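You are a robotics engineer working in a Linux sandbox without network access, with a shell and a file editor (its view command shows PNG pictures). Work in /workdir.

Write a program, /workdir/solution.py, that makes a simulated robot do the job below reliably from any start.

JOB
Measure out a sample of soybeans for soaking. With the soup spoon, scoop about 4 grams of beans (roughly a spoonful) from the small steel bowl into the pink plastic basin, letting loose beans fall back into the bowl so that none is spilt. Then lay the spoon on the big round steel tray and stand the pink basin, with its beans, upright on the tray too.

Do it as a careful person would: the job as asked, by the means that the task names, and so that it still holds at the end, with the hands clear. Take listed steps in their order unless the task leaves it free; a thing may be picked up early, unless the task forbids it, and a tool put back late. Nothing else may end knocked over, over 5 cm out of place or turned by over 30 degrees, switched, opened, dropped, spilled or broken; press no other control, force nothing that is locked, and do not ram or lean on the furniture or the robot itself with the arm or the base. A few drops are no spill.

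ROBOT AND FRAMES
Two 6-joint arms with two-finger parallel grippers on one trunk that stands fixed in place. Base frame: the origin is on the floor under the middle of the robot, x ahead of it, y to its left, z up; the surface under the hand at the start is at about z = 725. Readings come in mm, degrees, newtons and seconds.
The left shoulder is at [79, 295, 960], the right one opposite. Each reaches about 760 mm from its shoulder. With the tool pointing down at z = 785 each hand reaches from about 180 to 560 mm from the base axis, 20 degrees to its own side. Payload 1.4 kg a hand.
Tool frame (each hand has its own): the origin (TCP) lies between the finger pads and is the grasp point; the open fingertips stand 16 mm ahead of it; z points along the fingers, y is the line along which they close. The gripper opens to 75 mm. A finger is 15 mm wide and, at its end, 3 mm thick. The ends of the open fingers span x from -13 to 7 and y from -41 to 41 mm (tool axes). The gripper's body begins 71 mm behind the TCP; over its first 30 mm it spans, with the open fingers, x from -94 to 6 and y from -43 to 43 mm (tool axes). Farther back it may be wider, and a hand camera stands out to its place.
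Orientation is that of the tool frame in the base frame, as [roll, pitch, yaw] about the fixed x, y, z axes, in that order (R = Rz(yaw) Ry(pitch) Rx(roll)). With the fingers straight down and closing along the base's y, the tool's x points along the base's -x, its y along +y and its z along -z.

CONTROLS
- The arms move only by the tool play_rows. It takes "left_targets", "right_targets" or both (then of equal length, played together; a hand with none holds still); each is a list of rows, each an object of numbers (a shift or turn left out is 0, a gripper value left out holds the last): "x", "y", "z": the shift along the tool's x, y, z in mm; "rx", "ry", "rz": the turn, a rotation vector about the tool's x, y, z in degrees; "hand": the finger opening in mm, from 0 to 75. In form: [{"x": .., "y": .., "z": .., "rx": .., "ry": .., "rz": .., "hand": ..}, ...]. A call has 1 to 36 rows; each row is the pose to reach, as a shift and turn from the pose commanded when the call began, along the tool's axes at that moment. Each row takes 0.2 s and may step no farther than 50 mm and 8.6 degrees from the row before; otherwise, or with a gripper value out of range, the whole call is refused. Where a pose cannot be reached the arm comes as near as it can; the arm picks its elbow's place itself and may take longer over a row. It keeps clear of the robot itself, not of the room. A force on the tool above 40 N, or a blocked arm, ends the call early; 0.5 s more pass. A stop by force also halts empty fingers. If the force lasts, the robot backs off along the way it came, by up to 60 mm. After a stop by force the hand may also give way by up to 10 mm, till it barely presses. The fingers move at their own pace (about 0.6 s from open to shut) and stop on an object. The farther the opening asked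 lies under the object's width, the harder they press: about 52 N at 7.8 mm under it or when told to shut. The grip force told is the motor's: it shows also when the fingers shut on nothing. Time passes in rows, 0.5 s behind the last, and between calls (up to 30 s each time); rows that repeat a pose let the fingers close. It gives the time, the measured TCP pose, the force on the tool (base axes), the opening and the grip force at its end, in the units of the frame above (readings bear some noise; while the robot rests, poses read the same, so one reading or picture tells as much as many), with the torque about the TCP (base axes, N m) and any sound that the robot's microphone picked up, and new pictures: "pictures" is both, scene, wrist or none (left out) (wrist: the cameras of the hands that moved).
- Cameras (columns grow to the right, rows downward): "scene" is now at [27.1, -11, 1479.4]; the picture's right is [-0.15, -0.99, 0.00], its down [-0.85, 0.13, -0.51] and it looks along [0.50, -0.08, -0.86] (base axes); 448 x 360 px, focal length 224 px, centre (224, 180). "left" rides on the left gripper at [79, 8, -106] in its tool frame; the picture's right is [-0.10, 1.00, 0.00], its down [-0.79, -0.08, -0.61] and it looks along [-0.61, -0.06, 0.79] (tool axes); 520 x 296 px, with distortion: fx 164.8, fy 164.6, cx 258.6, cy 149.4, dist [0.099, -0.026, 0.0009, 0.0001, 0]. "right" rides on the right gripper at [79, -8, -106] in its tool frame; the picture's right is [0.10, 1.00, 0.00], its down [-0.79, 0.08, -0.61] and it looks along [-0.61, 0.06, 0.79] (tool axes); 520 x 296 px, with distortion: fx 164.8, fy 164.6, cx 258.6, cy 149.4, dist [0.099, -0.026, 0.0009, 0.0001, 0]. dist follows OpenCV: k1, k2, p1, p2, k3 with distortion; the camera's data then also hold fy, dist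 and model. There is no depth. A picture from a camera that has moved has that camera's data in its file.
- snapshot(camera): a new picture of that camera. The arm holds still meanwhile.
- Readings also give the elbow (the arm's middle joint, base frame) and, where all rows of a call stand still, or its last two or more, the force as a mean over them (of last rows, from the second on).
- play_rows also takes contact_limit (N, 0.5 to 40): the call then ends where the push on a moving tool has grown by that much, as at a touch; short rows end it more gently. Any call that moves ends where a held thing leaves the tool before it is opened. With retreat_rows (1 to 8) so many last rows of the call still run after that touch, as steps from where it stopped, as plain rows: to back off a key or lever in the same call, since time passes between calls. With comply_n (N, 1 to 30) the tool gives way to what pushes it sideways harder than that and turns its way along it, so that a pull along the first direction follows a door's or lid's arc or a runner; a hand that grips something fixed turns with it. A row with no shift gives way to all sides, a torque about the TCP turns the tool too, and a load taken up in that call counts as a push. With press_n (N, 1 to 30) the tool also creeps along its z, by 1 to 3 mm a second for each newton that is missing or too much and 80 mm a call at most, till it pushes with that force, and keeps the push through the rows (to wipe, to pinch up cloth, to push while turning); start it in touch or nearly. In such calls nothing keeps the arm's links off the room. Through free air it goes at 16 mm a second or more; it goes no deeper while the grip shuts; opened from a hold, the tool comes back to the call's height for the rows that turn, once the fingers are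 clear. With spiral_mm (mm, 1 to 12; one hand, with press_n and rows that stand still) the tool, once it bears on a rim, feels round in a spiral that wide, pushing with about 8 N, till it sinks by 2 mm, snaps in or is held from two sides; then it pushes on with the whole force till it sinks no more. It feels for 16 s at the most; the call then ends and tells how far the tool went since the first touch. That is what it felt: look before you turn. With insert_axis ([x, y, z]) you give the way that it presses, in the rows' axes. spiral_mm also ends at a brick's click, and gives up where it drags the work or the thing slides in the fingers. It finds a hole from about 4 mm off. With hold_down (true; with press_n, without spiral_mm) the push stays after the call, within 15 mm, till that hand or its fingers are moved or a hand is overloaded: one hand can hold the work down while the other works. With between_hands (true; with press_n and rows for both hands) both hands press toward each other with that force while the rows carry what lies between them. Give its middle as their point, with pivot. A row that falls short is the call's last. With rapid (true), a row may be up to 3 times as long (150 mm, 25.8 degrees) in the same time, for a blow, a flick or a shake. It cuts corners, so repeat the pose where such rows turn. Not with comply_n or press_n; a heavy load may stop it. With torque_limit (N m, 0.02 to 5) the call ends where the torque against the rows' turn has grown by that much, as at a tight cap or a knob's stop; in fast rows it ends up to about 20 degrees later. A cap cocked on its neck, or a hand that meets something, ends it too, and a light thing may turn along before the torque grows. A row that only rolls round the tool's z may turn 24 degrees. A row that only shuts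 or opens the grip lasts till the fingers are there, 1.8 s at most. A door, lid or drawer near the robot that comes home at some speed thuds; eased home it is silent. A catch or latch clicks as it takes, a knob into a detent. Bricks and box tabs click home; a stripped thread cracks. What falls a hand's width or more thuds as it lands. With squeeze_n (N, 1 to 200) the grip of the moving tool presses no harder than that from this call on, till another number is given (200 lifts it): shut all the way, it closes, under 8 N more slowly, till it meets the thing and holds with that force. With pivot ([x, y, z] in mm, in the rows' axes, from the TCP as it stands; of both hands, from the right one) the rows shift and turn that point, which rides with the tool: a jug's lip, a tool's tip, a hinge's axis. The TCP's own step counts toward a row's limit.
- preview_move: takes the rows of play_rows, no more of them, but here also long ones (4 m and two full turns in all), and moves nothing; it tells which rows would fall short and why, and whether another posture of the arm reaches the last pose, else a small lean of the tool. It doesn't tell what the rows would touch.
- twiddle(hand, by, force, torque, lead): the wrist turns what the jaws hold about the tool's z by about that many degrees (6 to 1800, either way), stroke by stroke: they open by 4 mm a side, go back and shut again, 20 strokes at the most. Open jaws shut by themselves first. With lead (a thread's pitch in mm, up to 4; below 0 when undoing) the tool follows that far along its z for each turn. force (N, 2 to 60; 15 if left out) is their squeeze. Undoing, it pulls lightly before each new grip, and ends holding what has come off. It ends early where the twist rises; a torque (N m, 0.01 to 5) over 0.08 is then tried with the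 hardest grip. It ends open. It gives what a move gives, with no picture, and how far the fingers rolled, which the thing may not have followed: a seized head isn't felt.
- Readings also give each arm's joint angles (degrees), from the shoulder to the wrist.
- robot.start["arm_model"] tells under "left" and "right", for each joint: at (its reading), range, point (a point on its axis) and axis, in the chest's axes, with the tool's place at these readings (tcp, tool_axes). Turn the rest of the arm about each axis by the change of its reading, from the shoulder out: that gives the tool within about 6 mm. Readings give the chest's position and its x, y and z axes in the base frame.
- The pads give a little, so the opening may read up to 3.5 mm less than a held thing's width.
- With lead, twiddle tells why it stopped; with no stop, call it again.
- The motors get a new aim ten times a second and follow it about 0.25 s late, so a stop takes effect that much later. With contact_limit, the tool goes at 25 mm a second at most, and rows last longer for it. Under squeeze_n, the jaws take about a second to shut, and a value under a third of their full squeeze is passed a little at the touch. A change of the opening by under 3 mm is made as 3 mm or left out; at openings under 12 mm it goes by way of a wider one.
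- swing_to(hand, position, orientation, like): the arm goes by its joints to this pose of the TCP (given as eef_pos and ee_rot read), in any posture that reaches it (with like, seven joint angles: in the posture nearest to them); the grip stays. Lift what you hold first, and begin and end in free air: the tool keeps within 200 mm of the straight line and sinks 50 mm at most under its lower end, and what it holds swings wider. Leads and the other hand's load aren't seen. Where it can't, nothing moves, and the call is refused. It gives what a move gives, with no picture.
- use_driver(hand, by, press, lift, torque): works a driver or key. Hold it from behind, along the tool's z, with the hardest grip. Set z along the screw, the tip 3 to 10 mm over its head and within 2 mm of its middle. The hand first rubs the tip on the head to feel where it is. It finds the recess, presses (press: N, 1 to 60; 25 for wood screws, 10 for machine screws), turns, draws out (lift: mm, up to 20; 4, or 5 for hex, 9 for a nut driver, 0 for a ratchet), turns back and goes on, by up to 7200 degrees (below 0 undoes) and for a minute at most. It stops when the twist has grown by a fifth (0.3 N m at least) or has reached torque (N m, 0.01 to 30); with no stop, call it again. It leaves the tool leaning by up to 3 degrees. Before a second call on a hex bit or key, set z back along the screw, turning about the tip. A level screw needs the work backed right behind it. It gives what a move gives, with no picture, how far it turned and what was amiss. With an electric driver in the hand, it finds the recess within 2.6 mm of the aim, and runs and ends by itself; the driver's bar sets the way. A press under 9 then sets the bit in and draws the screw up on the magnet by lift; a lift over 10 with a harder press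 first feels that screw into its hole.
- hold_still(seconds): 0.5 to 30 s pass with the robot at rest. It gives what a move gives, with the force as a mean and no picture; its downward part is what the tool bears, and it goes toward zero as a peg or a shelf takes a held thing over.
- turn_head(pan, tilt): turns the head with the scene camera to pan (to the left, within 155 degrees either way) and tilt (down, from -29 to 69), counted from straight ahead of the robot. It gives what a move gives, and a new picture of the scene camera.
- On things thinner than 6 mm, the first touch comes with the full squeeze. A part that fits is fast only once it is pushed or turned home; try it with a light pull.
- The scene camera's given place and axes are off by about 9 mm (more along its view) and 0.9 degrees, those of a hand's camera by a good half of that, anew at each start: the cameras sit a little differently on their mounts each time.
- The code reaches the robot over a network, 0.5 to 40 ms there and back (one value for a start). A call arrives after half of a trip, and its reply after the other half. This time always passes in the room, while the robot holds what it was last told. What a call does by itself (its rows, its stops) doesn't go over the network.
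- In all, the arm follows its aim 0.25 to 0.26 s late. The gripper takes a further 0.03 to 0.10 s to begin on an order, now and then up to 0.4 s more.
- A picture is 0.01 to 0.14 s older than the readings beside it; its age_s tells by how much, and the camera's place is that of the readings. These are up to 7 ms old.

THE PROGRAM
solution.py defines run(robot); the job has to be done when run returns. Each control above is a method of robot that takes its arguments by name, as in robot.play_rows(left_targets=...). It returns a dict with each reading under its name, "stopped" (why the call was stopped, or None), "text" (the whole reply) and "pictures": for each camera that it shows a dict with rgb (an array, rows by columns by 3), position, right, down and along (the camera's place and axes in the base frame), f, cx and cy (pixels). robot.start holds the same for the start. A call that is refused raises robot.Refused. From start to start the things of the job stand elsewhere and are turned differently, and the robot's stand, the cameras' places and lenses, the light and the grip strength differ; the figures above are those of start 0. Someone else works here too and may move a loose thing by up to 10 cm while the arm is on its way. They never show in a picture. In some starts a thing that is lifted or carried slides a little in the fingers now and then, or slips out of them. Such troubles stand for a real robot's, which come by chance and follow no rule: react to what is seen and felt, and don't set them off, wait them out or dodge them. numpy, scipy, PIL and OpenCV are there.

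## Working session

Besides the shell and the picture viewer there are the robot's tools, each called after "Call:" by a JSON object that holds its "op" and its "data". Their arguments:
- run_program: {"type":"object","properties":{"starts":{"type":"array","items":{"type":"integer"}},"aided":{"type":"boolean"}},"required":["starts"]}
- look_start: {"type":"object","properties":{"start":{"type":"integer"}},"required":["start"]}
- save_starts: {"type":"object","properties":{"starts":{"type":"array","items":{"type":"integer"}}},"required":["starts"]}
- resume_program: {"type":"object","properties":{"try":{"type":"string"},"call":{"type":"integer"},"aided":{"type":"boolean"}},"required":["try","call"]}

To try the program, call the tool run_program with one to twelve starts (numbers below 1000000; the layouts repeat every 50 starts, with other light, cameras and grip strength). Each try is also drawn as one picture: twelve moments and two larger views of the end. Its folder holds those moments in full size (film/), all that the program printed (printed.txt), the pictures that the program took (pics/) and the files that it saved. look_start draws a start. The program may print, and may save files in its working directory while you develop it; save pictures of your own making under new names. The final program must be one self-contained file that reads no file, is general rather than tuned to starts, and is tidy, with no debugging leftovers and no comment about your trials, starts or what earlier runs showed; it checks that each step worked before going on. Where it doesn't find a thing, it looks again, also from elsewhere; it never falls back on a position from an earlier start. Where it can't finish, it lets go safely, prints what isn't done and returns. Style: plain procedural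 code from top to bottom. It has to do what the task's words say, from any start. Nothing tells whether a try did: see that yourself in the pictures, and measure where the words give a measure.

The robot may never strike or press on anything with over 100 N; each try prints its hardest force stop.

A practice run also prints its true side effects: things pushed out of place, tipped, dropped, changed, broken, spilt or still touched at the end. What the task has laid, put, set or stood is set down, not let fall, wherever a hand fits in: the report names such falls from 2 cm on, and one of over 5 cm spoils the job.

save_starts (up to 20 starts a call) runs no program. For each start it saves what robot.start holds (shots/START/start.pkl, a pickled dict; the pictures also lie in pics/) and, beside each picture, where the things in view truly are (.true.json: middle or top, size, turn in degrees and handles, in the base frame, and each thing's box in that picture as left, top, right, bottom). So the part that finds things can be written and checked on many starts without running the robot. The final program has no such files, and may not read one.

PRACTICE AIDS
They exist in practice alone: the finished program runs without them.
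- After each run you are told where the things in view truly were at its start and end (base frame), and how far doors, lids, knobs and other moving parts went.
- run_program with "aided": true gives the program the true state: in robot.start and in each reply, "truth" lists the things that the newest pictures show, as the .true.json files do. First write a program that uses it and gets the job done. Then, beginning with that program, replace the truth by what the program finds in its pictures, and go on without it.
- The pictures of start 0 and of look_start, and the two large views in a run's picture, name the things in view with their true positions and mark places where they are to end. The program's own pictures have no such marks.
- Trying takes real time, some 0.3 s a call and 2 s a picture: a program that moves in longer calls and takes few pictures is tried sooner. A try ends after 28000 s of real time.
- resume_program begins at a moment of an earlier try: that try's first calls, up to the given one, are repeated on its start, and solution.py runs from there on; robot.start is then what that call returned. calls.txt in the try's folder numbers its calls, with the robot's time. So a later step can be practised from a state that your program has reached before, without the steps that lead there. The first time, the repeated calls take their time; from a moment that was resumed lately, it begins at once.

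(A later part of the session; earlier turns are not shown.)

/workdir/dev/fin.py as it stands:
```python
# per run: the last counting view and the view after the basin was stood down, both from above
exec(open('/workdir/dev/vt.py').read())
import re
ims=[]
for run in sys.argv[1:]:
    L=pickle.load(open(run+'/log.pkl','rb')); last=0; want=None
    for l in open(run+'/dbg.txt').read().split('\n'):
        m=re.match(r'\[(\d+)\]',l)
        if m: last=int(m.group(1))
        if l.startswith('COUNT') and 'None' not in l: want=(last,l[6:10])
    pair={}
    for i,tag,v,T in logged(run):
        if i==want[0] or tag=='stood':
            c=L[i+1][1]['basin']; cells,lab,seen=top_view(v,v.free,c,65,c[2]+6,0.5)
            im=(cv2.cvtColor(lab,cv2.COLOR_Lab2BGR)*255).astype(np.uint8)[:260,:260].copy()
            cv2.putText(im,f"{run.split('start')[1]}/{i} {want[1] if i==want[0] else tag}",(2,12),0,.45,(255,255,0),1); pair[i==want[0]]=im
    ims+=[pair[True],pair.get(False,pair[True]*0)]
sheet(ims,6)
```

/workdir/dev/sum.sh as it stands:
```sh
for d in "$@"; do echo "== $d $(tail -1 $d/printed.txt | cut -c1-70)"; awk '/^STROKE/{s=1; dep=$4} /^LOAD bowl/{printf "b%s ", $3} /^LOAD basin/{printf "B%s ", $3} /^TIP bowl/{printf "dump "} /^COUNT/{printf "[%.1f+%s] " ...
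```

```bash
cd /workdir; sh dev/sum.sh runs/041_* | cut -c1-420; grep -c TEXT runs/041_*/dbg.txt | tr '\n' ' '; python3 -W ignore dev/fin.py runs/041_* 2>&1 | tail -3
```

```text
== runs/041_start515 Done: the basin holds about 3.8 g and stands on the tray with the spoo
g relay g [0.0+0.0] |0| b8.2 B7.6 [7.0+0.0] FINAL 7.0 p p re=7.0 
== runs/041_start516 Done: the basin holds about 4.3 g and stands on the tray with the spoo
g g relay g [0.0+0.0] |0| b5.9 B5.2 [5.0+0.0] |-2| b1.3 B1.2 [6.0+0.0] |-1| b0.0 |0| b0.0 |1| b1.2 B1.1 [7.0+0.0] FINAL 7.0 p p re=8.0 
== runs/041_start517 Done: the basin holds about 3.8 g and stands on the tray with the spoo
g [0.0+0.0] |0| b0.1 |3| b2.8 B2.2 [2.0+0.0] |4| b2.8 B2.3 [4.0+0.0] |4| b3.4 B2.9 [7.0+0.0] FINAL 7.0 p p re=7.0 
== runs/041_start518 Done: the basin holds about 3.8 g and stands on the tray with the spoo
g [0.0+0.0] |0| b2.6 B2.6 [2.0+0.0] |1| b4.7 B4.4 [7.0+0.0] FINAL 7.0 p p re=7.0 
== runs/041_start519 Done: the basin holds about 3.8 g and stands on the tray with the spoo
g [0.0+0.0] |0| b7.7 B6.4 [7.0+0.0] FINAL 7.0 p p re=7.0 
== runs/041_start520 Done: the basin holds about 3.8 g and stands on the tray with the spoo
g relay g [0.0+0.0] |0| b1.2 B1.0 [1.0+0.0] |2| b2.6 B2.3 [3.0+0.0] |3| b0.0 |6| b4.5 B4.2 [6.0+0.7] |5| b2.5 B2.0 [7.0+0.6] FINAL 7.0 <the spoon has swung in the fingers> <the spoon has swung in the fingers> <the spoon has swung in the fingers> <the spoon has swung in the fingers> <the spoon has swung in the fingers> <the spoon has swung in the fingers> p p re=7.0 
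== runs/041_start521 Done: the basin holds about 3.8 g and stands on the tray with the spoo
g g <stopped in row 5 (left hand): the held thing left the tool; > g relay g [0.0+0.0] |0| b3.6 B3.0 [2.0+0.9] |-0| b4.5 B4.3 [5.0+0.9] |-0| b2.6 B2.0 [6.0+1.0] |0| b1.2 |2| b1.1 |3| b2.5 B2.0 [7.0+0.8] FINAL 7.0 p p re=7.0 
== runs/041_start523 Done: the basin holds about 4.3 g and stands on the tray with the spoo
g g relay g [0.0+0.0] |0| b0.0 |3| b0.0 |6| b1.3 B1.0 [1.0+0.0] |8| b5.8 B4.2 [8.0+0.0] FINAL 8.0 p p re=8.0 
== runs/041_start524 Done: the basin holds about 3.8 g and stands on the tray with the spoo
g [0.0+0.0] |0| b8.6 dump b0.0 |-4| b1.0 B0.8 [1.0+0.0] |-2| b3.3 B3.0 [5.0+0.0] |-1| b5.0 dump b1.0 |-4| b1.0 |-2| b4.6 dump b1.1 |-3| b1.2 |-0| b3.8 B3.3 [7.0+1.1] FINAL 7.0 p p re=7.0 
== runs/041_start525 Done: the basin holds about 3.8 g and stands on the tray with the spoo
g <the arm falls short of a pose> relay g [0.0+0.0] |0| b3.3 B3.3 [3.0+0.0] |0| b0.0 |3| b2.3 B2.2 [5.0+0.0] |4| b1.8 B1.6 [7.0+0.0] FINAL 7.0 p p re=7.0 
== runs/041_start526 Done: the basin holds about 4.3 g and stands on the tray with the spoo
g g relay g [0.0+0.0] |0| b1.1 B1.1 [1.0+0.0] |2| b0.0 |5| b0.0 |8| b2.4 B2.6 [3.0+0.0] |9| b1.2 B1.2 [4.0+0.0] |12| b4.4 B4.5 [8.0+0.0] FINAL 8.0 p p re=8.0 
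== runs/041_start527 Done: the basin holds about 4.3 g and stands on the tray with the spoo
g g [0.0+0.0] [0.0+0.0] |0| b0.0 |3| b0.0 |6| b2.7 B3.0 [3.0+0.0] |7| b7.1 dump b1.0 |3| b1.1 |6| b4.2 B4.2 [6.0+0.7] |7| b2.2 B2.3 [7.0+0.8] FINAL 7.0 p p re=8.0 
runs/041_start515/dbg.txt:0 runs/041_start516/dbg.txt:0 runs/041_start517/dbg.txt:0 runs/041_start518/dbg.txt:0 runs/041_start519/dbg.txt:0 runs/041_start520/dbg.txt:0 runs/041_start521/dbg.txt:1 runs/041_start523/dbg.txt:0 runs/041_start524/dbg.txt:0 runs/041_start525/dbg.txt:1 runs/041_start526/dbg.txt:0 runs/041_start527/dbg.txt:0 
```

Call:
{"op": "run_program", "data": {"starts": [528,529,530,532,533,534,538,542,546,547,548,512], "aided": true}}

```text
start 528: the program ran to its end; ended at 342 s after 181 calls; force stops 0; side effects: none; picture: runs/042_start528/film.png
truly, at the start (base frame, mm): soup spoon middle [259.0, 240.0, 731.0], turned 50.0 degrees; steel bowl middle [495.0, 21.0, 755.0], turned 177.0 degrees; plastic basin middle [462.0, 183.0, 751.0], turned 171.0 degrees; round tray middle [410.0, -228.0, 735.0], turned 90.0 degrees
truly, at the end (base frame, mm): soup spoon middle [421.0, -177.0, 735.0], turned 101.0 degrees; steel bowl middle [495.0, 21.0, 755.0], turned 177.0 degrees; plastic basin middle [348.0, -267.0, 755.0], turned 135.0 degrees; round tray middle [409.0, -227.0, 735.0], turned 90.0 degrees; tea cup middle [451.0, -669.0, 781.0], turned 90.0 degrees; tea cup middle [458.0, -745.0, 781.0], turned 90.0 degrees; tea tray middle [565.0, -600.0, 742.0], turned 87.0 degrees
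Done: the basin holds about 4.3 g and stands on the tray with the spoon.

start 529: the program ran to its end; ended at 209 s after 119 calls; force stops 0; side effects: none; picture: runs/042_start529/film.png
truly, at the start (base frame, mm): soup spoon middle [315.0, 158.0, 731.0], turned 72.0 degrees; steel bowl middle [520.0, 0.0, 755.0], turned 90.0 degrees; plastic basin middle [672.0, 177.0, 751.0], turned -100.0 degrees; round tray middle [460.0, -228.0, 735.0], turned 90.0 degrees
truly, at the end (base frame, mm): soup spoon middle [488.0, -161.0, 735.0], turned 108.0 degrees; steel bowl middle [520.0, 0.0, 755.0], turned 90.0 degrees; plastic basin middle [400.0, -247.0, 755.0], turned -145.0 degrees; round tray middle [459.0, -227.0, 735.0], turned 90.0 degrees; tea cup middle [502.0, -669.0, 781.0], turned 90.0 degrees
Done: the basin holds about 3.8 g and stands on the tray with the spoon.

start 530: the program ran to its end; ended at 388 s after 194 calls; force stops 0; side effects: none; picture: runs/042_start530/film.png
truly, at the start (base frame, mm): soup spoon middle [386.0, 129.0, 731.0], turned 92.0 degrees; steel bowl middle [614.0, 53.0, 755.0], turned -174.0 degrees; plastic basin middle [649.0, 216.0, 751.0], turned 4.0 degrees; round tray middle [460.0, -228.0, 735.0], turned 90.0 degrees
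truly, at the end (base frame, mm): soup spoon middle [490.0, -201.0, 735.0], turned 100.0 degrees; steel bowl middle [614.0, 53.0, 755.0], turned -174.0 degrees; plastic basin middle [395.0, -271.0, 755.0], turned -38.0 degrees; round tray middle [460.0, -227.0, 735.0], turned 90.0 degrees; tea cup middle [502.0, -669.0, 781.0], turned 90.0 degrees
Done: the basin holds about 3.8 g and stands on the tray with the spoon.

start 532: the program ran to its end; ended at 371 s after 181 calls; force stops 0; side effects: none; picture: runs/042_start532/film.png
truly, at the start (base frame, mm): soup spoon middle [402.0, 116.0, 731.0], turned -173.0 degrees; steel bowl middle [520.0, 50.0, 755.0], turned 90.0 degrees; plastic basin middle [620.0, 230.0, 751.0], turned -111.0 degrees; round tray middle [460.0, -178.0, 735.0], turned 90.0 degrees
truly, at the end (base frame, mm): soup spoon middle [520.0, -135.0, 735.0], turned 106.0 degrees; steel bowl middle [520.0, 50.0, 755.0], turned 90.0 degrees; plastic basin middle [407.0, -223.0, 755.0], turned -148.0 degrees; round tray middle [460.0, -178.0, 735.0], turned 90.0 degrees; tea cup middle [501.0, -619.0, 781.0], turned 90.0 degrees; tea cup middle [508.0, -695.0, 781.0], turned 90.0 degrees
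Done: the basin holds about 4.3 g and stands on the tray with the spoon.

start 533: the program ran to its end; ended at 245 s after 136 calls; force stops 0; side effects: none; picture: runs/042_start533/film.png
truly, at the start (base frame, mm): soup spoon middle [371.0, 143.0, 731.0], turned 47.0 degrees; steel bowl middle [583.0, 70.0, 755.0], turned -175.0 degrees; plastic basin middle [529.0, 337.0, 751.0], turned 160.0 degrees; round tray middle [460.0, -178.0, 735.0], turned 90.0 degrees
truly, at the end (base frame, mm): soup spoon middle [498.0, -158.0, 735.0], turned 102.0 degrees; steel bowl middle [583.0, 70.0, 755.0], turned -175.0 degrees; plastic basin middle [416.0, -244.0, 755.0], turned 103.0 degrees; round tray middle [460.0, -177.0, 735.0], turned 90.0 degrees; tea cup middle [502.0, -619.0, 781.0], turned 90.0 degrees; tea cup middle [508.0, -695.0, 781.0], turned 90.0 degrees
Done: the basin holds about 3.8 g and stands on the tray with the spoon.

start 534: the program ran to its end; ended at 239 s after 126 calls; force stops 0; side effects: none; picture: runs/042_start534/film.png
truly, at the start (base frame, mm): soup spoon middle [272.0, 165.0, 731.0], turned -175.0 degrees; steel bowl middle [420.0, 100.0, 755.0], turned 90.0 degrees; plastic basin middle [484.0, 262.0, 751.0], turned -3.0 degrees; round tray middle [360.0, -128.0, 735.0], turned 90.0 degrees
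truly, at the end (base frame, mm): soup spoon middle [393.0, -104.0, 735.0], turned 100.0 degrees; steel bowl middle [420.0, 100.0, 755.0], turned 90.0 degrees; plastic basin middle [331.0, -203.0, 755.0], turned -56.0 degrees; round tray middle [360.0, -128.0, 735.0], turned 90.0 degrees; tea cup middle [401.0, -569.0, 781.0], turned 90.0 degrees; tea cup middle [408.0, -645.0, 781.0], turned 90.0 degrees; tea cup middle [472.0, -648.0, 781.0], turned 90.0 degrees; tea tray middle [515.0, -500.0, 742.0], turned 87.0 degrees; teapot lid middle [568.0, -616.0, 888.0], turned -120.0 degrees; teapot middle [569.0, -613.0, 818.0], turned -120.0 degrees
Done: the basin holds about 4.3 g and stands on the tray with the spoon.

start 538: the program ran to its end; ended at 418 s after 204 calls; force stops 0; side effects: none; picture: runs/042_start538/film.png
truly, at the start (base frame, mm): soup spoon middle [324.0, 277.0, 731.0], turned 62.0 degrees; steel bowl middle [470.0, 100.0, 755.0], turned 90.0 degrees; plastic basin middle [525.0, 280.0, 751.0], turned 78.0 degrees; round tray middle [410.0, -128.0, 735.0], turned 90.0 degrees
truly, at the end (base frame, mm): soup spoon middle [446.0, -93.0, 735.0], turned 106.0 degrees; steel bowl middle [470.0, 100.0, 755.0], turned 90.0 degrees; plastic basin middle [398.0, -198.0, 755.0], turned 34.0 degrees; round tray middle [410.0, -128.0, 735.0], turned 90.0 degrees; tea cup middle [451.0, -569.0, 781.0], turned 90.0 degrees; tea cup middle [458.0, -645.0, 781.0], turned 90.0 degrees; tea cup middle [522.0, -648.0, 781.0], turned 90.0 degrees; tea tray middle [565.0, -500.0, 742.0], turned 87.0 degrees; teapot lid middle [618.0, -616.0, 888.0], turned -120.0 degrees
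Done: the basin holds about 4.3 g and stands on the tray with the spoon.

start 542: the program ran to its end; ended at 205 s after 100 calls; force stops 0; side effects: none; picture: runs/042_start542/film.png
truly, at the start (base frame, mm): soup spoon middle [316.0, 172.0, 731.0], turned -86.0 degrees; steel bowl middle [470.0, 50.0, 755.0], turned 90.0 degrees; plastic basin middle [624.0, 184.0, 751.0], turned 178.0 degrees; round tray middle [410.0, -178.0, 735.0], turned 90.0 degrees
truly, at the end (base frame, mm): soup spoon middle [443.0, -149.0, 735.0], turned 100.0 degrees; steel bowl middle [470.0, 50.0, 755.0], turned 90.0 degrees; plastic basin middle [394.0, -247.0, 755.0], turned 138.0 degrees; round tray middle [410.0, -178.0, 735.0], turned 90.0 degrees; tea cup middle [451.0, -619.0, 781.0], turned 90.0 degrees; tea cup middle [458.0, -695.0, 781.0], turned 90.0 degrees; tea tray middle [565.0, -550.0, 742.0], turned 87.0 degrees; tea cup middle [522.0, -698.0, 781.0], turned 90.0 degrees
Done: the basin holds about 3.8 g and stands on the tray with the spoon.

start 546: the program ran to its end; ended at 304 s after 190 calls; force stops 0; side effects: none; picture: runs/042_start546/film.png
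truly, at the start (base frame, mm): soup spoon middle [347.0, 213.0, 731.0], turned 101.0 degrees; steel bowl middle [428.0, 36.0, 755.0], turned 170.0 degrees; plastic basin middle [673.0, 155.0, 751.0], turned -97.0 degrees; round tray middle [460.0, -228.0, 735.0], turned 90.0 degrees
truly, at the end (base frame, mm): soup spoon middle [506.0, -194.0, 735.0], turned 95.0 degrees; steel bowl middle [428.0, 36.0, 755.0], turned 170.0 degrees; plastic basin middle [402.0, -229.0, 756.0], turned -115.0 degrees; round tray middle [460.0, -228.0, 735.0], turned 90.0 degrees; tea cup middle [501.0, -669.0, 781.0], turned 90.0 degrees
Done: the basin holds about 3.8 g and stands on the tray with the spoon.

start 547: the program ran to its end; ended at 281 s after 149 calls; force stops 0; side effects: none; picture: runs/042_start547/film.png
truly, at the start (base frame, mm): soup spoon middle [383.0, 181.0, 731.0], turned -68.0 degrees; steel bowl middle [574.0, 29.0, 755.0], turned -165.0 degrees; plastic basin middle [572.0, 259.0, 751.0], turned 106.0 degrees; round tray middle [410.0, -228.0, 735.0], turned 90.0 degrees
truly, at the end (base frame, mm): soup spoon middle [456.0, -210.0, 735.0], turned 96.0 degrees; steel bowl middle [574.0, 29.0, 755.0], turned -165.0 degrees; plastic basin middle [359.0, -289.0, 755.0], turned 46.0 degrees; round tray middle [410.0, -227.0, 735.0], turned 90.0 degrees; tea cup middle [452.0, -669.0, 781.0], turned 90.0 degrees; tea cup middle [458.0, -745.0, 781.0], turned 90.0 degrees; tea tray middle [565.0, -600.0, 742.0], turned 87.0 degrees
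Done: the basin holds about 3.8 g and stands on the tray with the spoon.

start 548: the program ran to its end; ended at 264 s after 141 calls; force stops 0; side effects: none; picture: runs/042_start548/film.png
truly, at the start (base frame, mm): soup spoon middle [299.0, 203.0, 731.0], turned -91.0 degrees; steel bowl middle [470.0, 0.0, 755.0], turned 90.0 degrees; plastic basin middle [501.0, 226.0, 751.0], turned 24.0 degrees; round tray middle [410.0, -228.0, 735.0], turned 90.0 degrees
truly, at the end (base frame, mm): soup spoon middle [483.0, -225.0, 735.0], turned 93.0 degrees; steel bowl middle [470.0, 0.0, 755.0], turned 90.0 degrees; plastic basin middle [351.0, -278.0, 755.0], turned -24.0 degrees; round tray middle [410.0, -227.0, 735.0], turned 90.0 degrees; tea cup middle [452.0, -669.0, 781.0], turned 90.0 degrees; tea cup middle [458.0, -745.0, 781.0], turned 90.0 degrees; tea tray middle [565.0, -600.0, 742.0], turned 87.0 degrees
Done: the basin holds about 3.2 g and stands on the tray with the spoon.

start 512: the program ran to its end; ended at 390 s after 190 calls; force stops 0; side effects: none; picture: runs/042_start512/film.png
truly, at the start (base frame, mm): soup spoon middle [255.0, 290.0, 731.0], turned 118.0 degrees; steel bowl middle [470.0, 100.0, 755.0], turned 90.0 degrees; plastic basin middle [504.0, 378.0, 751.0], turned 64.0 degrees; round tray middle [410.0, -128.0, 735.0], turned 90.0 degrees
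truly, at the end (base frame, mm): soup spoon middle [454.0, -104.0, 735.0], turned 104.0 degrees; steel bowl middle [470.0, 100.0, 755.0], turned 90.0 degrees; plastic basin middle [405.0, -208.0, 755.0], turned 9.0 degrees; round tray middle [410.0, -128.0, 735.0], turned 90.0 degrees; tea cup middle [451.0, -569.0, 781.0], turned 90.0 degrees; tea cup middle [458.0, -645.0, 781.0], turned 90.0 degrees; tea cup middle [522.0, -648.0, 781.0], turned 90.0 degrees; tea tray middle [565.0, -500.0, 742.0], turned 87.0 degrees; teapot lid middle [618.0, -616.0, 888.0], turned -120.0 degrees
Done: the basin holds about 3.8 g and stands on the tray with the spoon.
```

```bash
cd /workdir; cp dev/m0.png dev/m041.png; sh dev/sum.sh runs/042_* | cut -c1-420; grep -c TEXT runs/042_*/dbg.txt | tr '\n' ' '; python3 -W ignore dev/fin.py runs/042_* 2>&1 | tail -3; grep -n -B6 -A6 "TEXT" runs/041_start525/dbg.txt | cut -c1-220
```

```text
== runs/042_start512 Done: the basin holds about 3.8 g and stands on the tray with the spoo
g g relay g [0.0+0.0] |0| b0.0 |3| b2.9 B2.7 [2.0+0.0] |4| b3.6 B3.1 [5.0+0.0] |3| b3.9 dump b0.0 |2| b0.0 |4| b0.0 |7| b1.2 B1.1 [6.0+0.0] |8| b5.9 dump b0.0 |4| b0.0 |5| b1.5 B1.2 [7.0+0.0] FINAL 7.0 p p re=7.0 
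== runs/042_start528 Done: the basin holds about 4.3 g and stands on the tray with the spoo
g g relay g [0.0+0.0] |0| b6.8 B6.3 [5.0+0.0] |-3| b1.5 B1.1 [6.0+0.0] |-2| b0.1 |-1| b0.2 |0| b0.2 |1| b0.2 |3| b0.2 |4| b2.8 dump b0.1 |2| b2.1 B1.9 [8.0+0.0] FINAL 8.0 p p re=8.0 
== runs/042_start529 Done: the basin holds about 3.8 g and stands on the tray with the spoo
g relay g [0.0+0.0] |0| b7.0 B6.1 [0.0+0.0] [6.0+0.0] |-4| b1.7 B1.2 [7.0+0.0] FINAL 7.0 p p re=7.0 
== runs/042_start530 Done: the basin holds about 3.8 g and stands on the tray with the spoo
g relay g g [0.0+0.0] |0| b1.5 B0.9 [1.0+0.0] |2| b4.1 B3.5 [4.0+0.0] |1| b0.1 |4| b2.7 B2.3 [6.0+0.0] |5| b4.4 dump b0.1 |2| b4.4 dump b0.2 |-1| b3.7 dump b0.2 |-3| b3.7 dump b0.1 |-5| b1.2 B0.8 [7.0+0.0] FINAL 7.0 p p re=7.0 
== runs/042_start532 Done: the basin holds about 4.3 g and stands on the tray with the spoo
g g relay g [0.0+0.0] |0| b2.4 B1.9 [2.0+0.0] |1| b0.0 |4| b2.3 B2.0 [4.0+0.0] |5| b2.3 B2.3 [6.0+0.0] |6| b4.4 dump b0.0 |3| b0.0 |5| b3.5 dump b0.0 |3| b0.0 |4| b1.1 B1.1 [7.0+0.0] FINAL 7.0 p p re=8.0 
== runs/042_start533 Done: the basin holds about 3.8 g and stands on the tray with the spoo
g relay g <stopped in row 5 (left hand): the held thing left the tool; > g [0.0+0.0] |0| b8.8 dump b0.0 |-4| b2.5 B2.1 [2.0+0.0] |-3| b6.4 B5.3 [7.0+0.0] FINAL 7.0 p p re=7.0 
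== runs/042_start534 Done: the basin holds about 4.3 g and stands on the tray with the spoo
g relay g [0.0+0.0] |0| b4.7 B4.2 [4.0+0.0] |-1| b2.2 B1.9 [6.0+0.0] |0| b0.0 |1| b2.1 B2.0 [8.0+0.0] FINAL 8.0 p p re=8.0 
== runs/042_start538 Done: the basin holds about 4.3 g and stands on the tray with the spoo
g relay g g [0.0+0.0] |0| b3.8 B2.8 [3.0+0.0] |-0| b0.0 |3| b0.1 |6| b2.7 B2.3 [5.0+0.0] |6| b1.5 B0.8 [6.0+0.0] |7| b0.0 |9| b2.8 dump b0.1 |7| b2.7 dump b0.0 |6| b0.0 |7| b2.9 dump b0.1 |6| b1.4 B0.8 [7.0+0.0] FINAL 7.0 p p re=8.0 
== runs/042_start542 Done: the basin holds about 3.8 g and stands on the tray with the spoo
g g [0.0+0.0] |0| b4.1 B4.7 [4.0+0.0] |-1| b3.6 B3.2 [7.0+0.0] FINAL 7.0 p p re=7.0 
== runs/042_start546 Done: the basin holds about 3.8 g and stands on the tray with the spoo
g relay g [0.0+0.0] |0| b7.6 B6.9 [0.0+0.0] [6.0+0.0] |-4| b0.0 |-3| b0.0 |-1| b0.0 |0| b1.3 B1.3 [0.0+0.0] [7.0+0.0] FINAL 7.0 p p p p p p p p re=7.0 
== runs/042_start547 Done: the basin holds about 3.8 g and stands on the tray with the spoo
g <stopped in row 5 (left hand): the held thing left the tool; > g relay g [0.0+0.0] |0| b8.1 B6.5 [4.0+1.4] |-4| b2.0 B1.8 [4.0+0.6] |-1| b2.0 B1.8 [6.0+0.7] |1| b2.0 B2.0 [7.0+0.7] FINAL 7.0 <the arm falls short of a pose> p p re=7.0 
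== runs/042_start548 Done: the basin holds about 3.2 g and stands on the tray with the spoo
g relay g g [0.0+0.0] |0| b1.1 B0.8 [1.0+0.0] |2| b0.0 |5| b0.0 |8| b1.4 B1.2 [2.0+0.0] |10| b5.1 B5.2 [7.0+0.0] FINAL 7.0 p p re=6.0 
runs/042_start512/dbg.txt:0 runs/042_start528/dbg.txt:0 runs/042_start529/dbg.txt:0 runs/042_start530/dbg.txt:0 runs/042_start532/dbg.txt:0 runs/042_start533/dbg.txt:1 runs/042_start534/dbg.txt:0 runs/042_start538/dbg.txt:0 runs/042_start542/dbg.txt:0 runs/042_start546/dbg.txt:0 runs/042_start547/dbg.txt:2 runs/042_start548/dbg.txt:0 35-[16] play_rows grasp t=18.0 p=[232.5, 226.6, 740.6] F=[-0.6, 2.6, 10.1] w=10.8
36-[17] play_rows grasp t=19.6 p=[240.4, 225.2, 826.8] F=[-0.2, 0.2, -3.5] w=10.8
37-   want [239.2 225.3 825.5] off [ 1.2 -0.1  1.3]
38-[18] snapshot lifted t=None p=None F=None w=None
39-   round basin [407.8 251.3 716. ] 0.57 0.85 0.68
40-[19] play_rows lay t=23.0 p=[248.6, 269.1, 848.9] F=[3.5, 1.5, 0.6] w=10.8
41:   TEXT ["left hand out of reach, approached as far as the arm can: row 12 (row 12: the arm would meet the robot's body; short by 6.0 mm and 6.0 degrees)"]
42-[20] swing_to lay t=23.7 p=[248.6, 269.2, 848.9] F=[-0.7, 0.1, -0.7] w=10.8
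43-RECOVER the arm falls short of a pose
44-[21] play_rows recover t=24.6 p=[247.7, 268.6, 879.5] F=[-0.2, 1.8, -4.1] w=10.8
45-   want [248.4 269.  879.1] off [-0.7 -0.4  0.4]
46-[22] play_rows survey t=26.6 p=[250.5, 480.8, 960.3] F=[-5.2, -5.0, -2.7] w=10.8
47-   want [250. 480. 960.] off [0.5 0.8 0.3]
```

View /workdir/dev/m0.png

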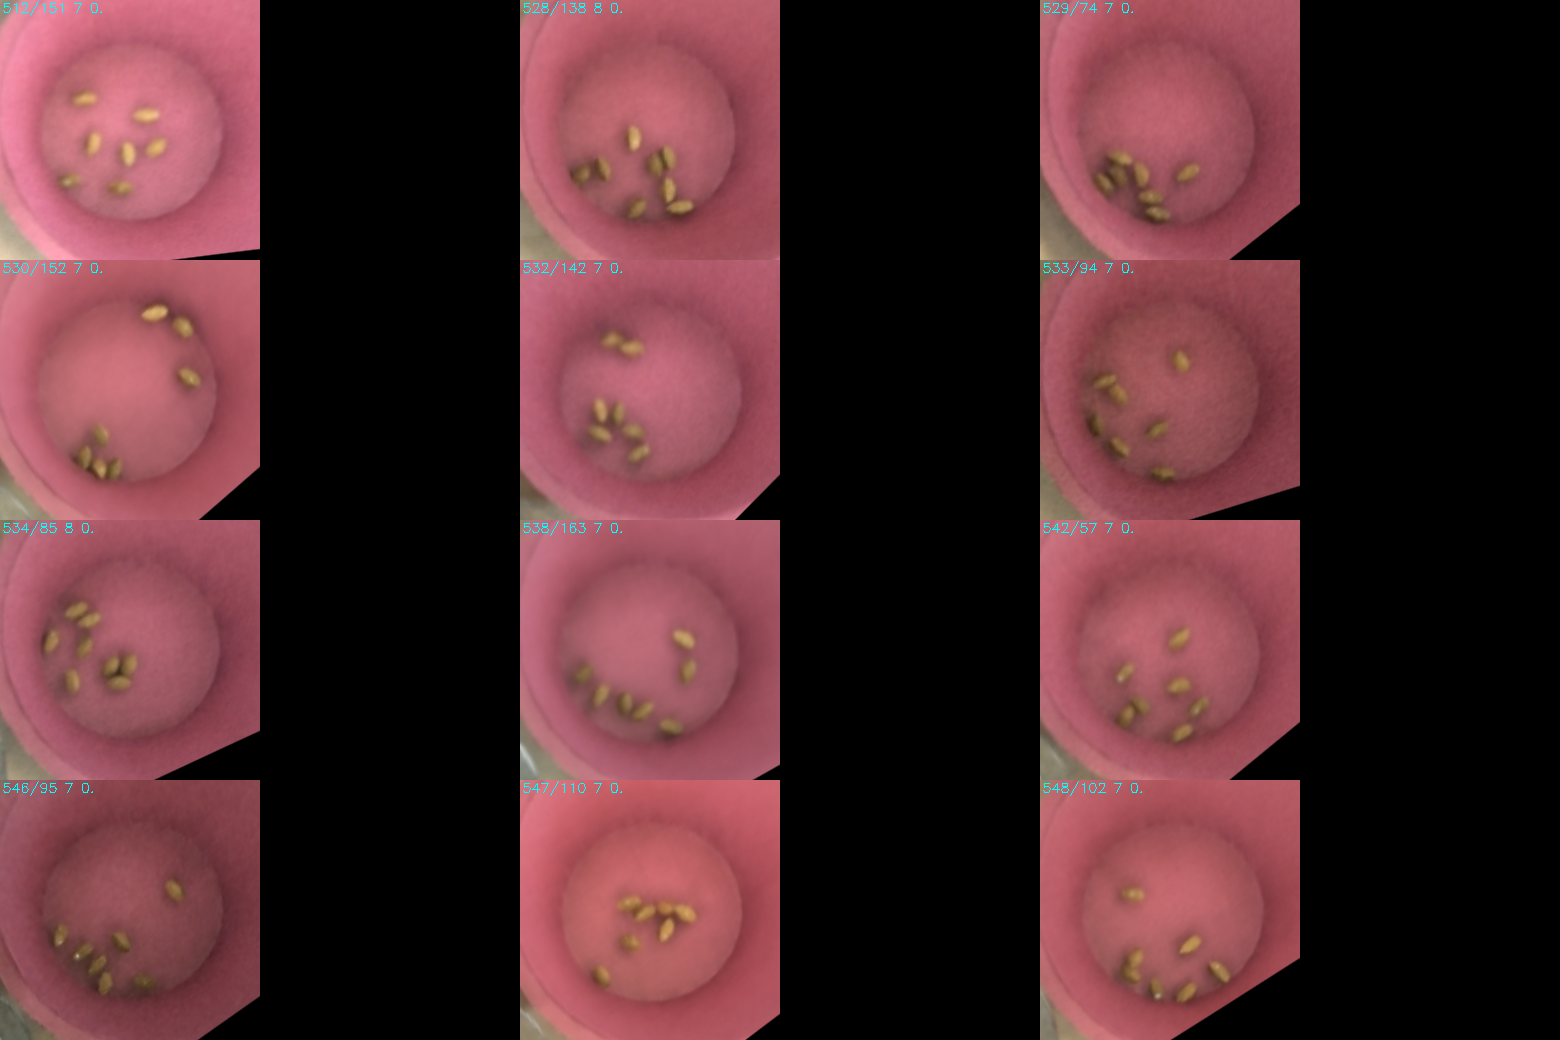

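```bash
cd /workdir; n=$(grep -n "^FINAL" runs/041_start520/dbg.txt | cut -d: -f1); sed -n "$((n-4)),$((n+75))p" runs/041_start520/dbg.txt | grep -v "want" | cut -c1-150
```

```text
   grip [-1.1 -0.9  0.2] [-0.  -1.   0.8] 0.61 0.85
   round basin [489.5 304.7 727.2] 0.70 0.85 0.76
   beans 7.4 7
COUNT 7 0.6
FINAL 7
TRAYSPOT [38.3 32.1  4.   7.9] 25.0
[100] play_rows at basin t=213.6 p=[367.6, -138.7, 829.1] F=[-3.5, 10.4, 1.7] w=10.9
[101] snapshot at tray t=None p=None F=None w=None
   grip [ 0.3  1.9 -0.5] [ 0.   1.7 -0.8] 0.41 0.87
   grip [-0.   2.  -1.3] [ 0.  15.4 -0.9] 0.41 0.87
   grip [0.  1.8 0.7] [ -0.  -11.6  -0.7] 0.40 0.84
   grip [18.   2.6  2. ] [ 0.  10.7  1.6] 0.44 0.94
   grip [19.   3.   3.4] [-0.  -5.1  1.4] 0.42 0.91
   grip [ 5.9 -7.1  0.9] [-0.  -6.2  0.9] 0.18 0.75
   grip [-7.1  0.4  0.4] [-0.   7.5  0.6] 0.07 0.02
RECOVER the spoon has swung in the fingers
[102] play_rows recover t=214.9 p=[369.0, -134.8, 855.6] F=[1.5, -5.5, -2.5] w=10.9
TRAYSPOT [ -38.3  -32.1    4.  -122.4] 19.0
[103] play_rows recover t=222.9 p=[344.0, -165.2, 955.9] F=[-9.5, 8.9, -2.2] w=10.9
[104] play_rows recover t=225.1 p=[345.7, -156.0, 821.3] F=[-8.7, 7.2, 1.6] w=10.9
[105] snapshot at tray t=None p=None F=None w=None
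   grip [-12.3  -1.5   0.2] [-0.  -7.2  0.9] 0.40 0.75
   grip [-18.9  -2.8  -1.8] [ -0.  -15.4  -0.4] 0.47 0.73
   grip [-4.7 -1.4  0.3] [ -0.  -15.2   0.6] 0.38 0.80
   grip [8.3 0.3 3.7] [  0.  -10.3  -0.2] 0.20 0.80
   grip [ 0. -0. -0.] [0. 0. 0.] 0.00 0.00
   grip [ 0.  0. -0.] [0. 0. 0.] 0.00 0.00
   grip [0. 0. 0.] [0. 0. 0.] 0.00 0.00
RECOVER the spoon has swung in the fingers
[106] play_rows recover t=226.4 p=[345.2, -155.2, 820.4] F=[9.5, -8.0, -2.1] w=10.9
TRAYSPOT [47.  17.1  4.   7.6] 23.279837376442913
[107] play_rows recover t=234.6 p=[383.5, -150.4, 889.2] F=[-1.7, 2.5, -1.8] w=10.9
[108] play_rows recover t=236.3 p=[374.2, -150.1, 818.1] F=[-3.7, 8.6, 2.4] w=10.9
[109] snapshot at tray t=None p=None F=None w=None
   grip [-3.4  1.6 -0.4] [-0.  -1.2 -0.8] 0.37 0.83
   grip [-3.5  1.9 -0.9] [ 0.  11.5 -1. ] 0.37 0.83
   grip [-3.5  1.5 -0.3] [ -0.  -15.4  -0.7] 0.37 0.83
   grip [16.4  2.6  1.1] [-0.   1.7  1.2] 0.39 0.94
   grip [17.5  2.9  3.7] [ -0.  -14.3   1. ] 0.38 0.94
   grip [15.5  3.6  3.1] [ -0.  -12.2   1.3] 0.12 0.84
   grip [ 0.3 -0.3 -1. ] [ 0.  -4.9 -1.1] 0.05 0.07
RECOVER the spoon has swung in the fingers
[110] play_rows recover t=237.6 p=[377.0, -150.8, 851.5] F=[-0.3, 0.9, -2.8] w=10.9
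TRAYSPOT [ -65.8  -23.9    4.  -124.5] 19.0
[111] play_rows recover t=245.6 p=[322.6, -159.4, 945.5] F=[-6.6, 7.4, -2.3] w=10.9
[112] play_rows recover t=247.5 p=[321.1, -151.6, 819.1] F=[4.5, -2.9, -0.2] w=10.9
[113] snapshot at tray t=None p=None F=None w=None
   grip [-6.5 -1.5  0.9] [ 0.  -2.2  1.1] 0.38 0.80
   grip [-17.3  -2.1   0. ] [ -0.  -13.3  -0.8] 0.47 0.77
   grip [-5.8 -2.2  1.4] [ -0.  -15.2   0.7] 0.38 0.83
   grip [ 4.3 -0.5  2.9] [ 0.  -9.6  1.2] 0.21 0.82
   grip [ 0. -0. -0.] [0. 0. 0.] 0.00 0.00
   grip [ 0. -0.  0.] [0. 0. 0.] 0.00 0.00
   grip [-0. -0.  0.] [0. 0. 0.] 0.00 0.00
RECOVER the spoon has swung in the fingers
[114] play_rows recover t=249.0 p=[319.8, -150.8, 851.4] F=[5.1, -4.2, -3.1] w=10.9
TRAYSPOT [47.  17.1  4.   7.6] 23.265625413102526
[115] play_rows recover t=256.9 p=[382.3, -149.5, 889.6] F=[1.2, -4.0, -1.1] w=10.9
[116] play_rows recover t=258.6 p=[373.8, -149.7, 813.5] F=[1.3, -4.7, 0.0] w=10.9
[117] snapshot at tray t=None p=None F=None w=None
   grip [-5.2  1.7 -1.8] [-0.  -2.4 -0.9] 0.38 0.81
   grip [-5.5  1.7 -0.5] [ 0.  12.4 -0.9] 0.38 0.81
   grip [23.   1.6 -0.3] [-0.  -5.9 -0.5] 0.39 1.00
   grip [15.   2.6  1.3] [-0.   0.2  0.4] 0.42 0.97
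   grip [24.1  3.4  2.8] [-0.   5.3  0.8] 0.19 0.99
   grip [12.7  3.5  3.1] [  0.  -15.2   0.6] 0.12 0.84
   grip [ 4.2 -0.8  0.5] [ 0.  -8.   0.1] 0.05 0.04
RECOVER the spoon has swung in the fingers
[118] play_rows recover t=260.1 p=[375.8, -149.7, 854.7] F=[-1.1, 2.3, -1.6] w=10.9
TRAYSPOT [ -65.8  -23.9    4.  -124.5] 17.973491981213826
```

```bash
cd /workdir; n=$(grep -n "^PINCH" runs/042_start546/dbg.txt | head -1 | cut -d: -f1); sed -n "$((n-6)),\$p" runs/042_start546/dbg.txt | grep -v "want" | cut -c1-150 | head -150
```

```text
[106] snapshot hover t=None p=None F=None w=None
   round tray [ 456.3 -279.2  738.4] 0.25 0.48 0.46
   round bowl [400.2  24.3 727.9] 0.19 0.58 0.29
   spoon None 0.35
   confirm [ 506.3 -208.5  734.8   10.2] 0.56 1.00
PINCH 0 1 0 20
[107] play_rows hover t=201.5 p=[597.3, 184.0, 871.8] F=[-4.0, -0.3, 0.1] w=44.0
[108] play_rows hover t=202.2 p=[591.7, 184.6, 847.7] F=[-10.6, 0.1, -0.3] w=44.0
[109] snapshot at basin t=None p=None F=None w=None
   round basin [682.  163.1 736.5] 0.67 0.82 0.85
PINCH 0 1 0 20
[110] play_rows at basin t=203.2 p=[593.5, 182.2, 842.9] F=[-7.6, 1.7, -0.1] w=44.0
[111] play_rows near basin t=204.1 p=[605.1, 180.3, 811.4] F=[-7.7, 0.7, 0.6] w=44.0
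[112] snapshot near basin t=None p=None F=None w=None
   round bowl [425.7 139.7 722.8] 0.00 0.02 0.10
   round basin [679.9 160.1 736.5] 0.59 0.74 0.82
[113] play_rows near basin t=205.5 p=[596.6, 182.8, 825.9] F=[2.9, -0.7, -2.1] w=44.0
[114] play_rows pinch t=207.6 p=[620.2, 172.8, 771.7] F=[-6.8, 1.9, 0.4] w=44.0
[115] play_rows pinch t=209.2 p=[632.0, 169.6, 781.0] F=[-0.5, -0.5, 2.3] w=10.3
[116] play_rows pinch t=210.9 p=[619.6, 172.6, 808.7] F=[-3.2, 0.4, -3.2] w=10.1
[117] snapshot basin lifted t=None p=None F=None w=None
   grip [ 0. -0. -3.] [ 5.4 -7.5  4.8] 0.77 0.58
   round bowl [418.4  28.8 725.3] 0.00 0.00 0.00
[118] play_rows stand t=212.6 p=[612.4, 171.4, 811.5] F=[8.3, -1.0, -1.5] w=10.1
[119] play_rows stand t=213.5 p=[614.7, 170.3, 805.3] F=[-0.2, 0.0, 2.0] w=10.1
[120] play_rows stand t=214.8 p=[613.5, 171.1, 788.8] F=[-0.3, 0.3, 0.9] w=9.9
[121] play_rows stand t=215.9 p=[611.7, 170.8, 780.4] F=[-5.9, 1.1, 1.9] w=9.9
[122] play_rows stand t=216.9 p=[616.1, 170.6, 778.8] F=[-1.1, 0.3, 1.1] w=9.9
[123] play_rows stand t=217.8 p=[620.5, 169.6, 776.6] F=[-1.2, 0.7, 2.4] w=9.9
[124] play_rows stand t=219.1 p=[620.4, 169.4, 776.4] F=[-2.5, 0.9, 2.3] w=34.1
[125] play_rows stand t=221.2 p=[574.0, 172.5, 841.1] F=[6.8, -1.7, -0.3] w=34.1
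PINCH 0 1 0 20
[126] play_rows stand t=222.2 p=[587.8, 183.1, 838.1] F=[-10.7, 0.4, 0.1] w=44.0
[127] snapshot at basin t=None p=None F=None w=None
   round basin [680.  165.5 736.7] 0.63 0.81 0.83
PINCH 0 1 0 20
[128] play_rows at basin t=223.1 p=[593.7, 186.0, 847.5] F=[-7.2, 0.5, -0.7] w=44.0
[129] play_rows near basin t=224.0 p=[605.4, 181.8, 812.7] F=[-8.5, 1.5, 0.4] w=44.0
[130] snapshot near basin t=None p=None F=None w=None
   round bowl [539.8 101.9 739. ] 0.00 0.10 0.40
   round basin [679.6 161.8 736.3] 0.60 0.73 0.83
[131] play_rows near basin t=225.4 p=[597.8, 184.8, 826.0] F=[3.4, 0.0, -2.0] w=44.0
[132] play_rows pinch t=227.6 p=[622.5, 173.9, 770.5] F=[-0.2, 0.0, -0.1] w=44.0
[133] play_rows pinch t=228.9 p=[633.9, 169.9, 779.4] F=[-2.7, 0.4, 2.9] w=9.9
[134] play_rows pinch t=230.6 p=[619.7, 176.2, 808.5] F=[2.1, -0.1, -2.5] w=9.7
[135] snapshot basin lifted t=None p=None F=None w=None
   grip [ 0.5 -1.9 -2.7] [ 5.5 -7.2  5. ] 0.77 0.58
   round bowl [436.  138.4 723.1] 0.00 0.03 0.06
[136] play_rows stand t=232.3 p=[611.9, 172.6, 810.5] F=[7.8, -1.3, -1.9] w=9.7
[137] play_rows stand t=233.2 p=[614.5, 172.4, 803.4] F=[0.1, 0.8, 1.5] w=9.7
[138] play_rows stand t=234.5 p=[611.3, 173.2, 785.9] F=[-0.7, 0.6, 0.8] w=9.7
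[139] play_rows stand t=235.5 p=[612.5, 172.8, 780.5] F=[1.7, 0.4, 1.6] w=9.7
[140] play_rows stand t=236.4 p=[615.4, 172.8, 778.5] F=[-1.6, 0.0, 1.8] w=9.7
[141] play_rows stand t=237.3 p=[618.8, 170.4, 776.4] F=[-1.1, 0.9, 3.3] w=9.7
[142] play_rows stand t=238.6 p=[617.7, 170.8, 775.3] F=[-1.7, 1.1, 2.2] w=33.7
[143] play_rows stand t=240.7 p=[572.6, 172.0, 839.3] F=[6.8, -0.4, -1.0] w=33.7
PINCH 0 1 0 20
[144] play_rows stand t=241.8 p=[587.5, 185.9, 836.3] F=[-10.3, 1.3, 0.3] w=43.6
[145] snapshot at basin t=None p=None F=None w=None
   round basin [676.9 170.6 736. ] 0.63 0.80 0.83
PINCH 0 1 0 20
[146] play_rows at basin t=242.7 p=[587.4, 187.9, 842.0] F=[-6.0, 0.0, -3.1] w=43.6
[147] play_rows near basin t=243.6 p=[598.8, 184.2, 811.5] F=[-5.5, 0.4, 1.4] w=43.6
[148] snapshot near basin t=None p=None F=None w=None
   round bowl [456.5 113.6 727. ] 0.00 0.03 0.18
   round basin [676.1 167.9 736.3] 0.58 0.73 0.82
[149] play_rows near basin t=245.0 p=[591.5, 187.6, 826.7] F=[7.4, -1.8, -2.2] w=43.6
[150] play_rows pinch t=247.1 p=[618.2, 180.3, 772.5] F=[-7.7, 1.1, 1.8] w=43.6
[151] play_rows pinch t=248.6 p=[624.3, 177.7, 776.3] F=[-5.3, 1.7, 1.2] w=4.8
[152] play_rows pinch t=250.3 p=[616.4, 181.5, 810.3] F=[4.0, -0.9, -3.5] w=4.6
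[153] snapshot basin lifted t=None p=None F=None w=None
   grip [ 1.6 -3.5 -6.1] [ 4.4 -0.7  1.2] 0.78 0.61
   round bowl [418.4  28.8 725.3] 0.00 0.00 0.00
[154] play_rows stand t=251.8 p=[615.2, 177.7, 816.0] F=[1.2, -0.5, -1.8] w=4.6
[155] play_rows stand t=252.8 p=[614.3, 177.9, 805.7] F=[3.3, 1.1, 0.6] w=4.6
[156] play_rows stand t=254.1 p=[613.7, 178.3, 791.0] F=[-0.3, 0.0, 1.8] w=4.6
[157] play_rows stand t=255.0 p=[612.7, 177.5, 782.7] F=[-3.4, 1.8, 1.6] w=4.6
[158] play_rows stand t=255.9 p=[614.9, 178.7, 779.0] F=[4.4, -0.8, 0.9] w=4.6
[159] play_rows stand t=256.9 p=[617.5, 177.0, 776.8] F=[-6.7, 1.4, 2.3] w=4.6
[160] play_rows stand t=258.2 p=[617.5, 177.1, 776.6] F=[-2.7, 0.1, 2.6] w=33.7
[161] play_rows stand t=260.3 p=[582.9, 177.5, 848.0] F=[5.5, -1.3, -0.4] w=33.7
PINCH 0 1 0 20
[162] play_rows stand t=261.5 p=[586.7, 188.1, 838.4] F=[-7.1, 0.1, 0.9] w=43.8
[163] snapshot at basin t=None p=None F=None w=None
   round basin [679.1 174.9 737.1] 0.62 0.79 0.83
PINCH 0 1 0 20
[164] play_rows at basin t=262.4 p=[591.2, 191.7, 845.0] F=[-11.7, 1.2, 1.0] w=43.8
[165] play_rows near basin t=263.4 p=[604.5, 188.7, 814.0] F=[-4.0, 0.6, 1.3] w=43.8
[166] snapshot near basin t=None p=None F=None w=None
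   round bowl [533.4 111.  723.2] 0.00 0.07 0.41
   round basin [678.4 170.6 735.9] 0.60 0.72 0.83
[167] play_rows near basin t=264.7 p=[594.8, 191.9, 827.8] F=[6.1, -0.5, -0.9] w=43.8
[168] play_rows pinch t=266.9 p=[622.0, 181.5, 770.0] F=[-8.3, 0.1, 1.7] w=43.8
[169] play_rows pinch t=268.4 p=[628.1, 179.1, 775.1] F=[-5.4, 0.4, 1.6] w=3.1
[170] play_rows pinch t=270.1 p=[619.4, 182.8, 810.7] F=[11.8, -2.1, -3.0] w=3.1
[171] snapshot basin lifted t=None p=None F=None w=None
   grip [-0.1 -4.3 -4.3] [ 3.4 -2.   3. ] 0.79 0.60
   round bowl [418.4  28.8 725.3] 0.00 0.00 0.00
ROUTE [[678.0, 176.0, 790.0], [647.0, 45.0, 790.0], [589.0, -78.0, 790.0], [504.0, -188.0, 790.0], [396.0, -279.0, 790.0]]
[172] play_rows carry t=272.8 p=[576.7, 24.7, 834.3] F=[2.6, -0.5, -0.5] w=3.1
[173] snapshot carry t=None p=None F=None w=None
   grip [-0.1 -0.5 -0.3] [ 0.5 -0.2 -0.7] 0.78 0.61
   round bowl [431.2  14.4 718.8] 0.19 0.49 0.31
[174] play_rows carry t=275.4 p=[490.3, -115.4, 835.1] F=[-7.5, 6.6, -1.8] w=3.1
[175] snapshot carry t=None p=None F=None w=None
   grip [-0.1 -0.  -0.1] [-0.1  0.1 -0. ] 0.79 0.61
   round tray [ 471.5 -256.2  748.6] 0.09 0.48 0.19
   round bowl [416.6  23.7 715. ] 0.42 0.69 0.67
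[176] play_rows carry t=278.0 p=[362.7, -228.8, 832.7] F=[-3.4, 5.8, 0.2] w=3.1
[177] snapshot carry t=None p=None F=None w=None
   grip [-0.4 -0.2 -0.1] [0.  0.1 0. ] 0.77 0.61
   round tray [ 460.5 -238.2  722.2] 0.30 0.52 0.40
[178] play_rows stand t=279.8 p=[362.5, -187.4, 814.0] F=[6.8, -9.5, -1.7] w=3.1
[179] play_rows stand t=280.7 p=[361.7, -188.7, 803.6] F=[-2.9, 3.3, 2.0] w=3.1
[180] play_rows stand t=282.0 p=[361.9, -188.6, 790.0] F=[0.2, 0.3, 2.1] w=3.1
[181] play_rows stand t=282.9 p=[364.4, -191.8, 785.5] F=[-4.1, 6.4, 1.7] w=3.1
[182] play_rows stand t=283.9 p=[363.4, -193.9, 784.4] F=[-2.6, 4.9, 3.4] w=3.1
[183] play_rows stand t=285.2 p=[362.8, -193.2, 780.8] F=[-0.5, 0.3, 2.0] w=34.1
[184] play_rows stand t=287.3 p=[342.5, -161.1, 851.5] F=[5.7, -8.7, -1.5] w=34.1
[185] play_rows hover t=293.3 p=[442.6, -167.8, 849.9] F=[0.3, -0.1, 1.7] w=34.1
[186] snapshot hover t=None p=None F=None w=None
   round tray [ 454.2 -283.7  736.1] 0.26 0.45 0.50
   round bowl [398.1  20.  723. ] 0.14 0.57 0.29
   round basin [ 396.7 -243.7  753.7] 0.27 0.69 0.32
   spoon None 0.35
   confirm [ 497.6 -204.1  743.2    9. ] 0.43 1.00
[187] play_rows recount t=297.0 p=[347.0, -217.0, 855.9] F=[-5.2, 14.5, -0.8] w=60.1
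[188] snapshot recount t=None p=None F=None w=None
   round basin [ 392.2 -239.6  744.5] 0.49 0.82 0.67
   beans 7.7 7
RECOUNT 7 7
[189] play_rows survey t=303.9 p=[249.5, 481.5, 960.7] F=[3.5, 2.3, -0.4] w=60.1
[190] snapshot survey t=None p=None F=None w=None
   round tray [ 456.2 -233.4  725. ] 0.86 0.83 1.00
   round bowl [428.3  34.  725. ] 0.83 0.80 1.00
   round basin [ 398.6 -235.9  725. ] 0.95 0.88 1.00
```

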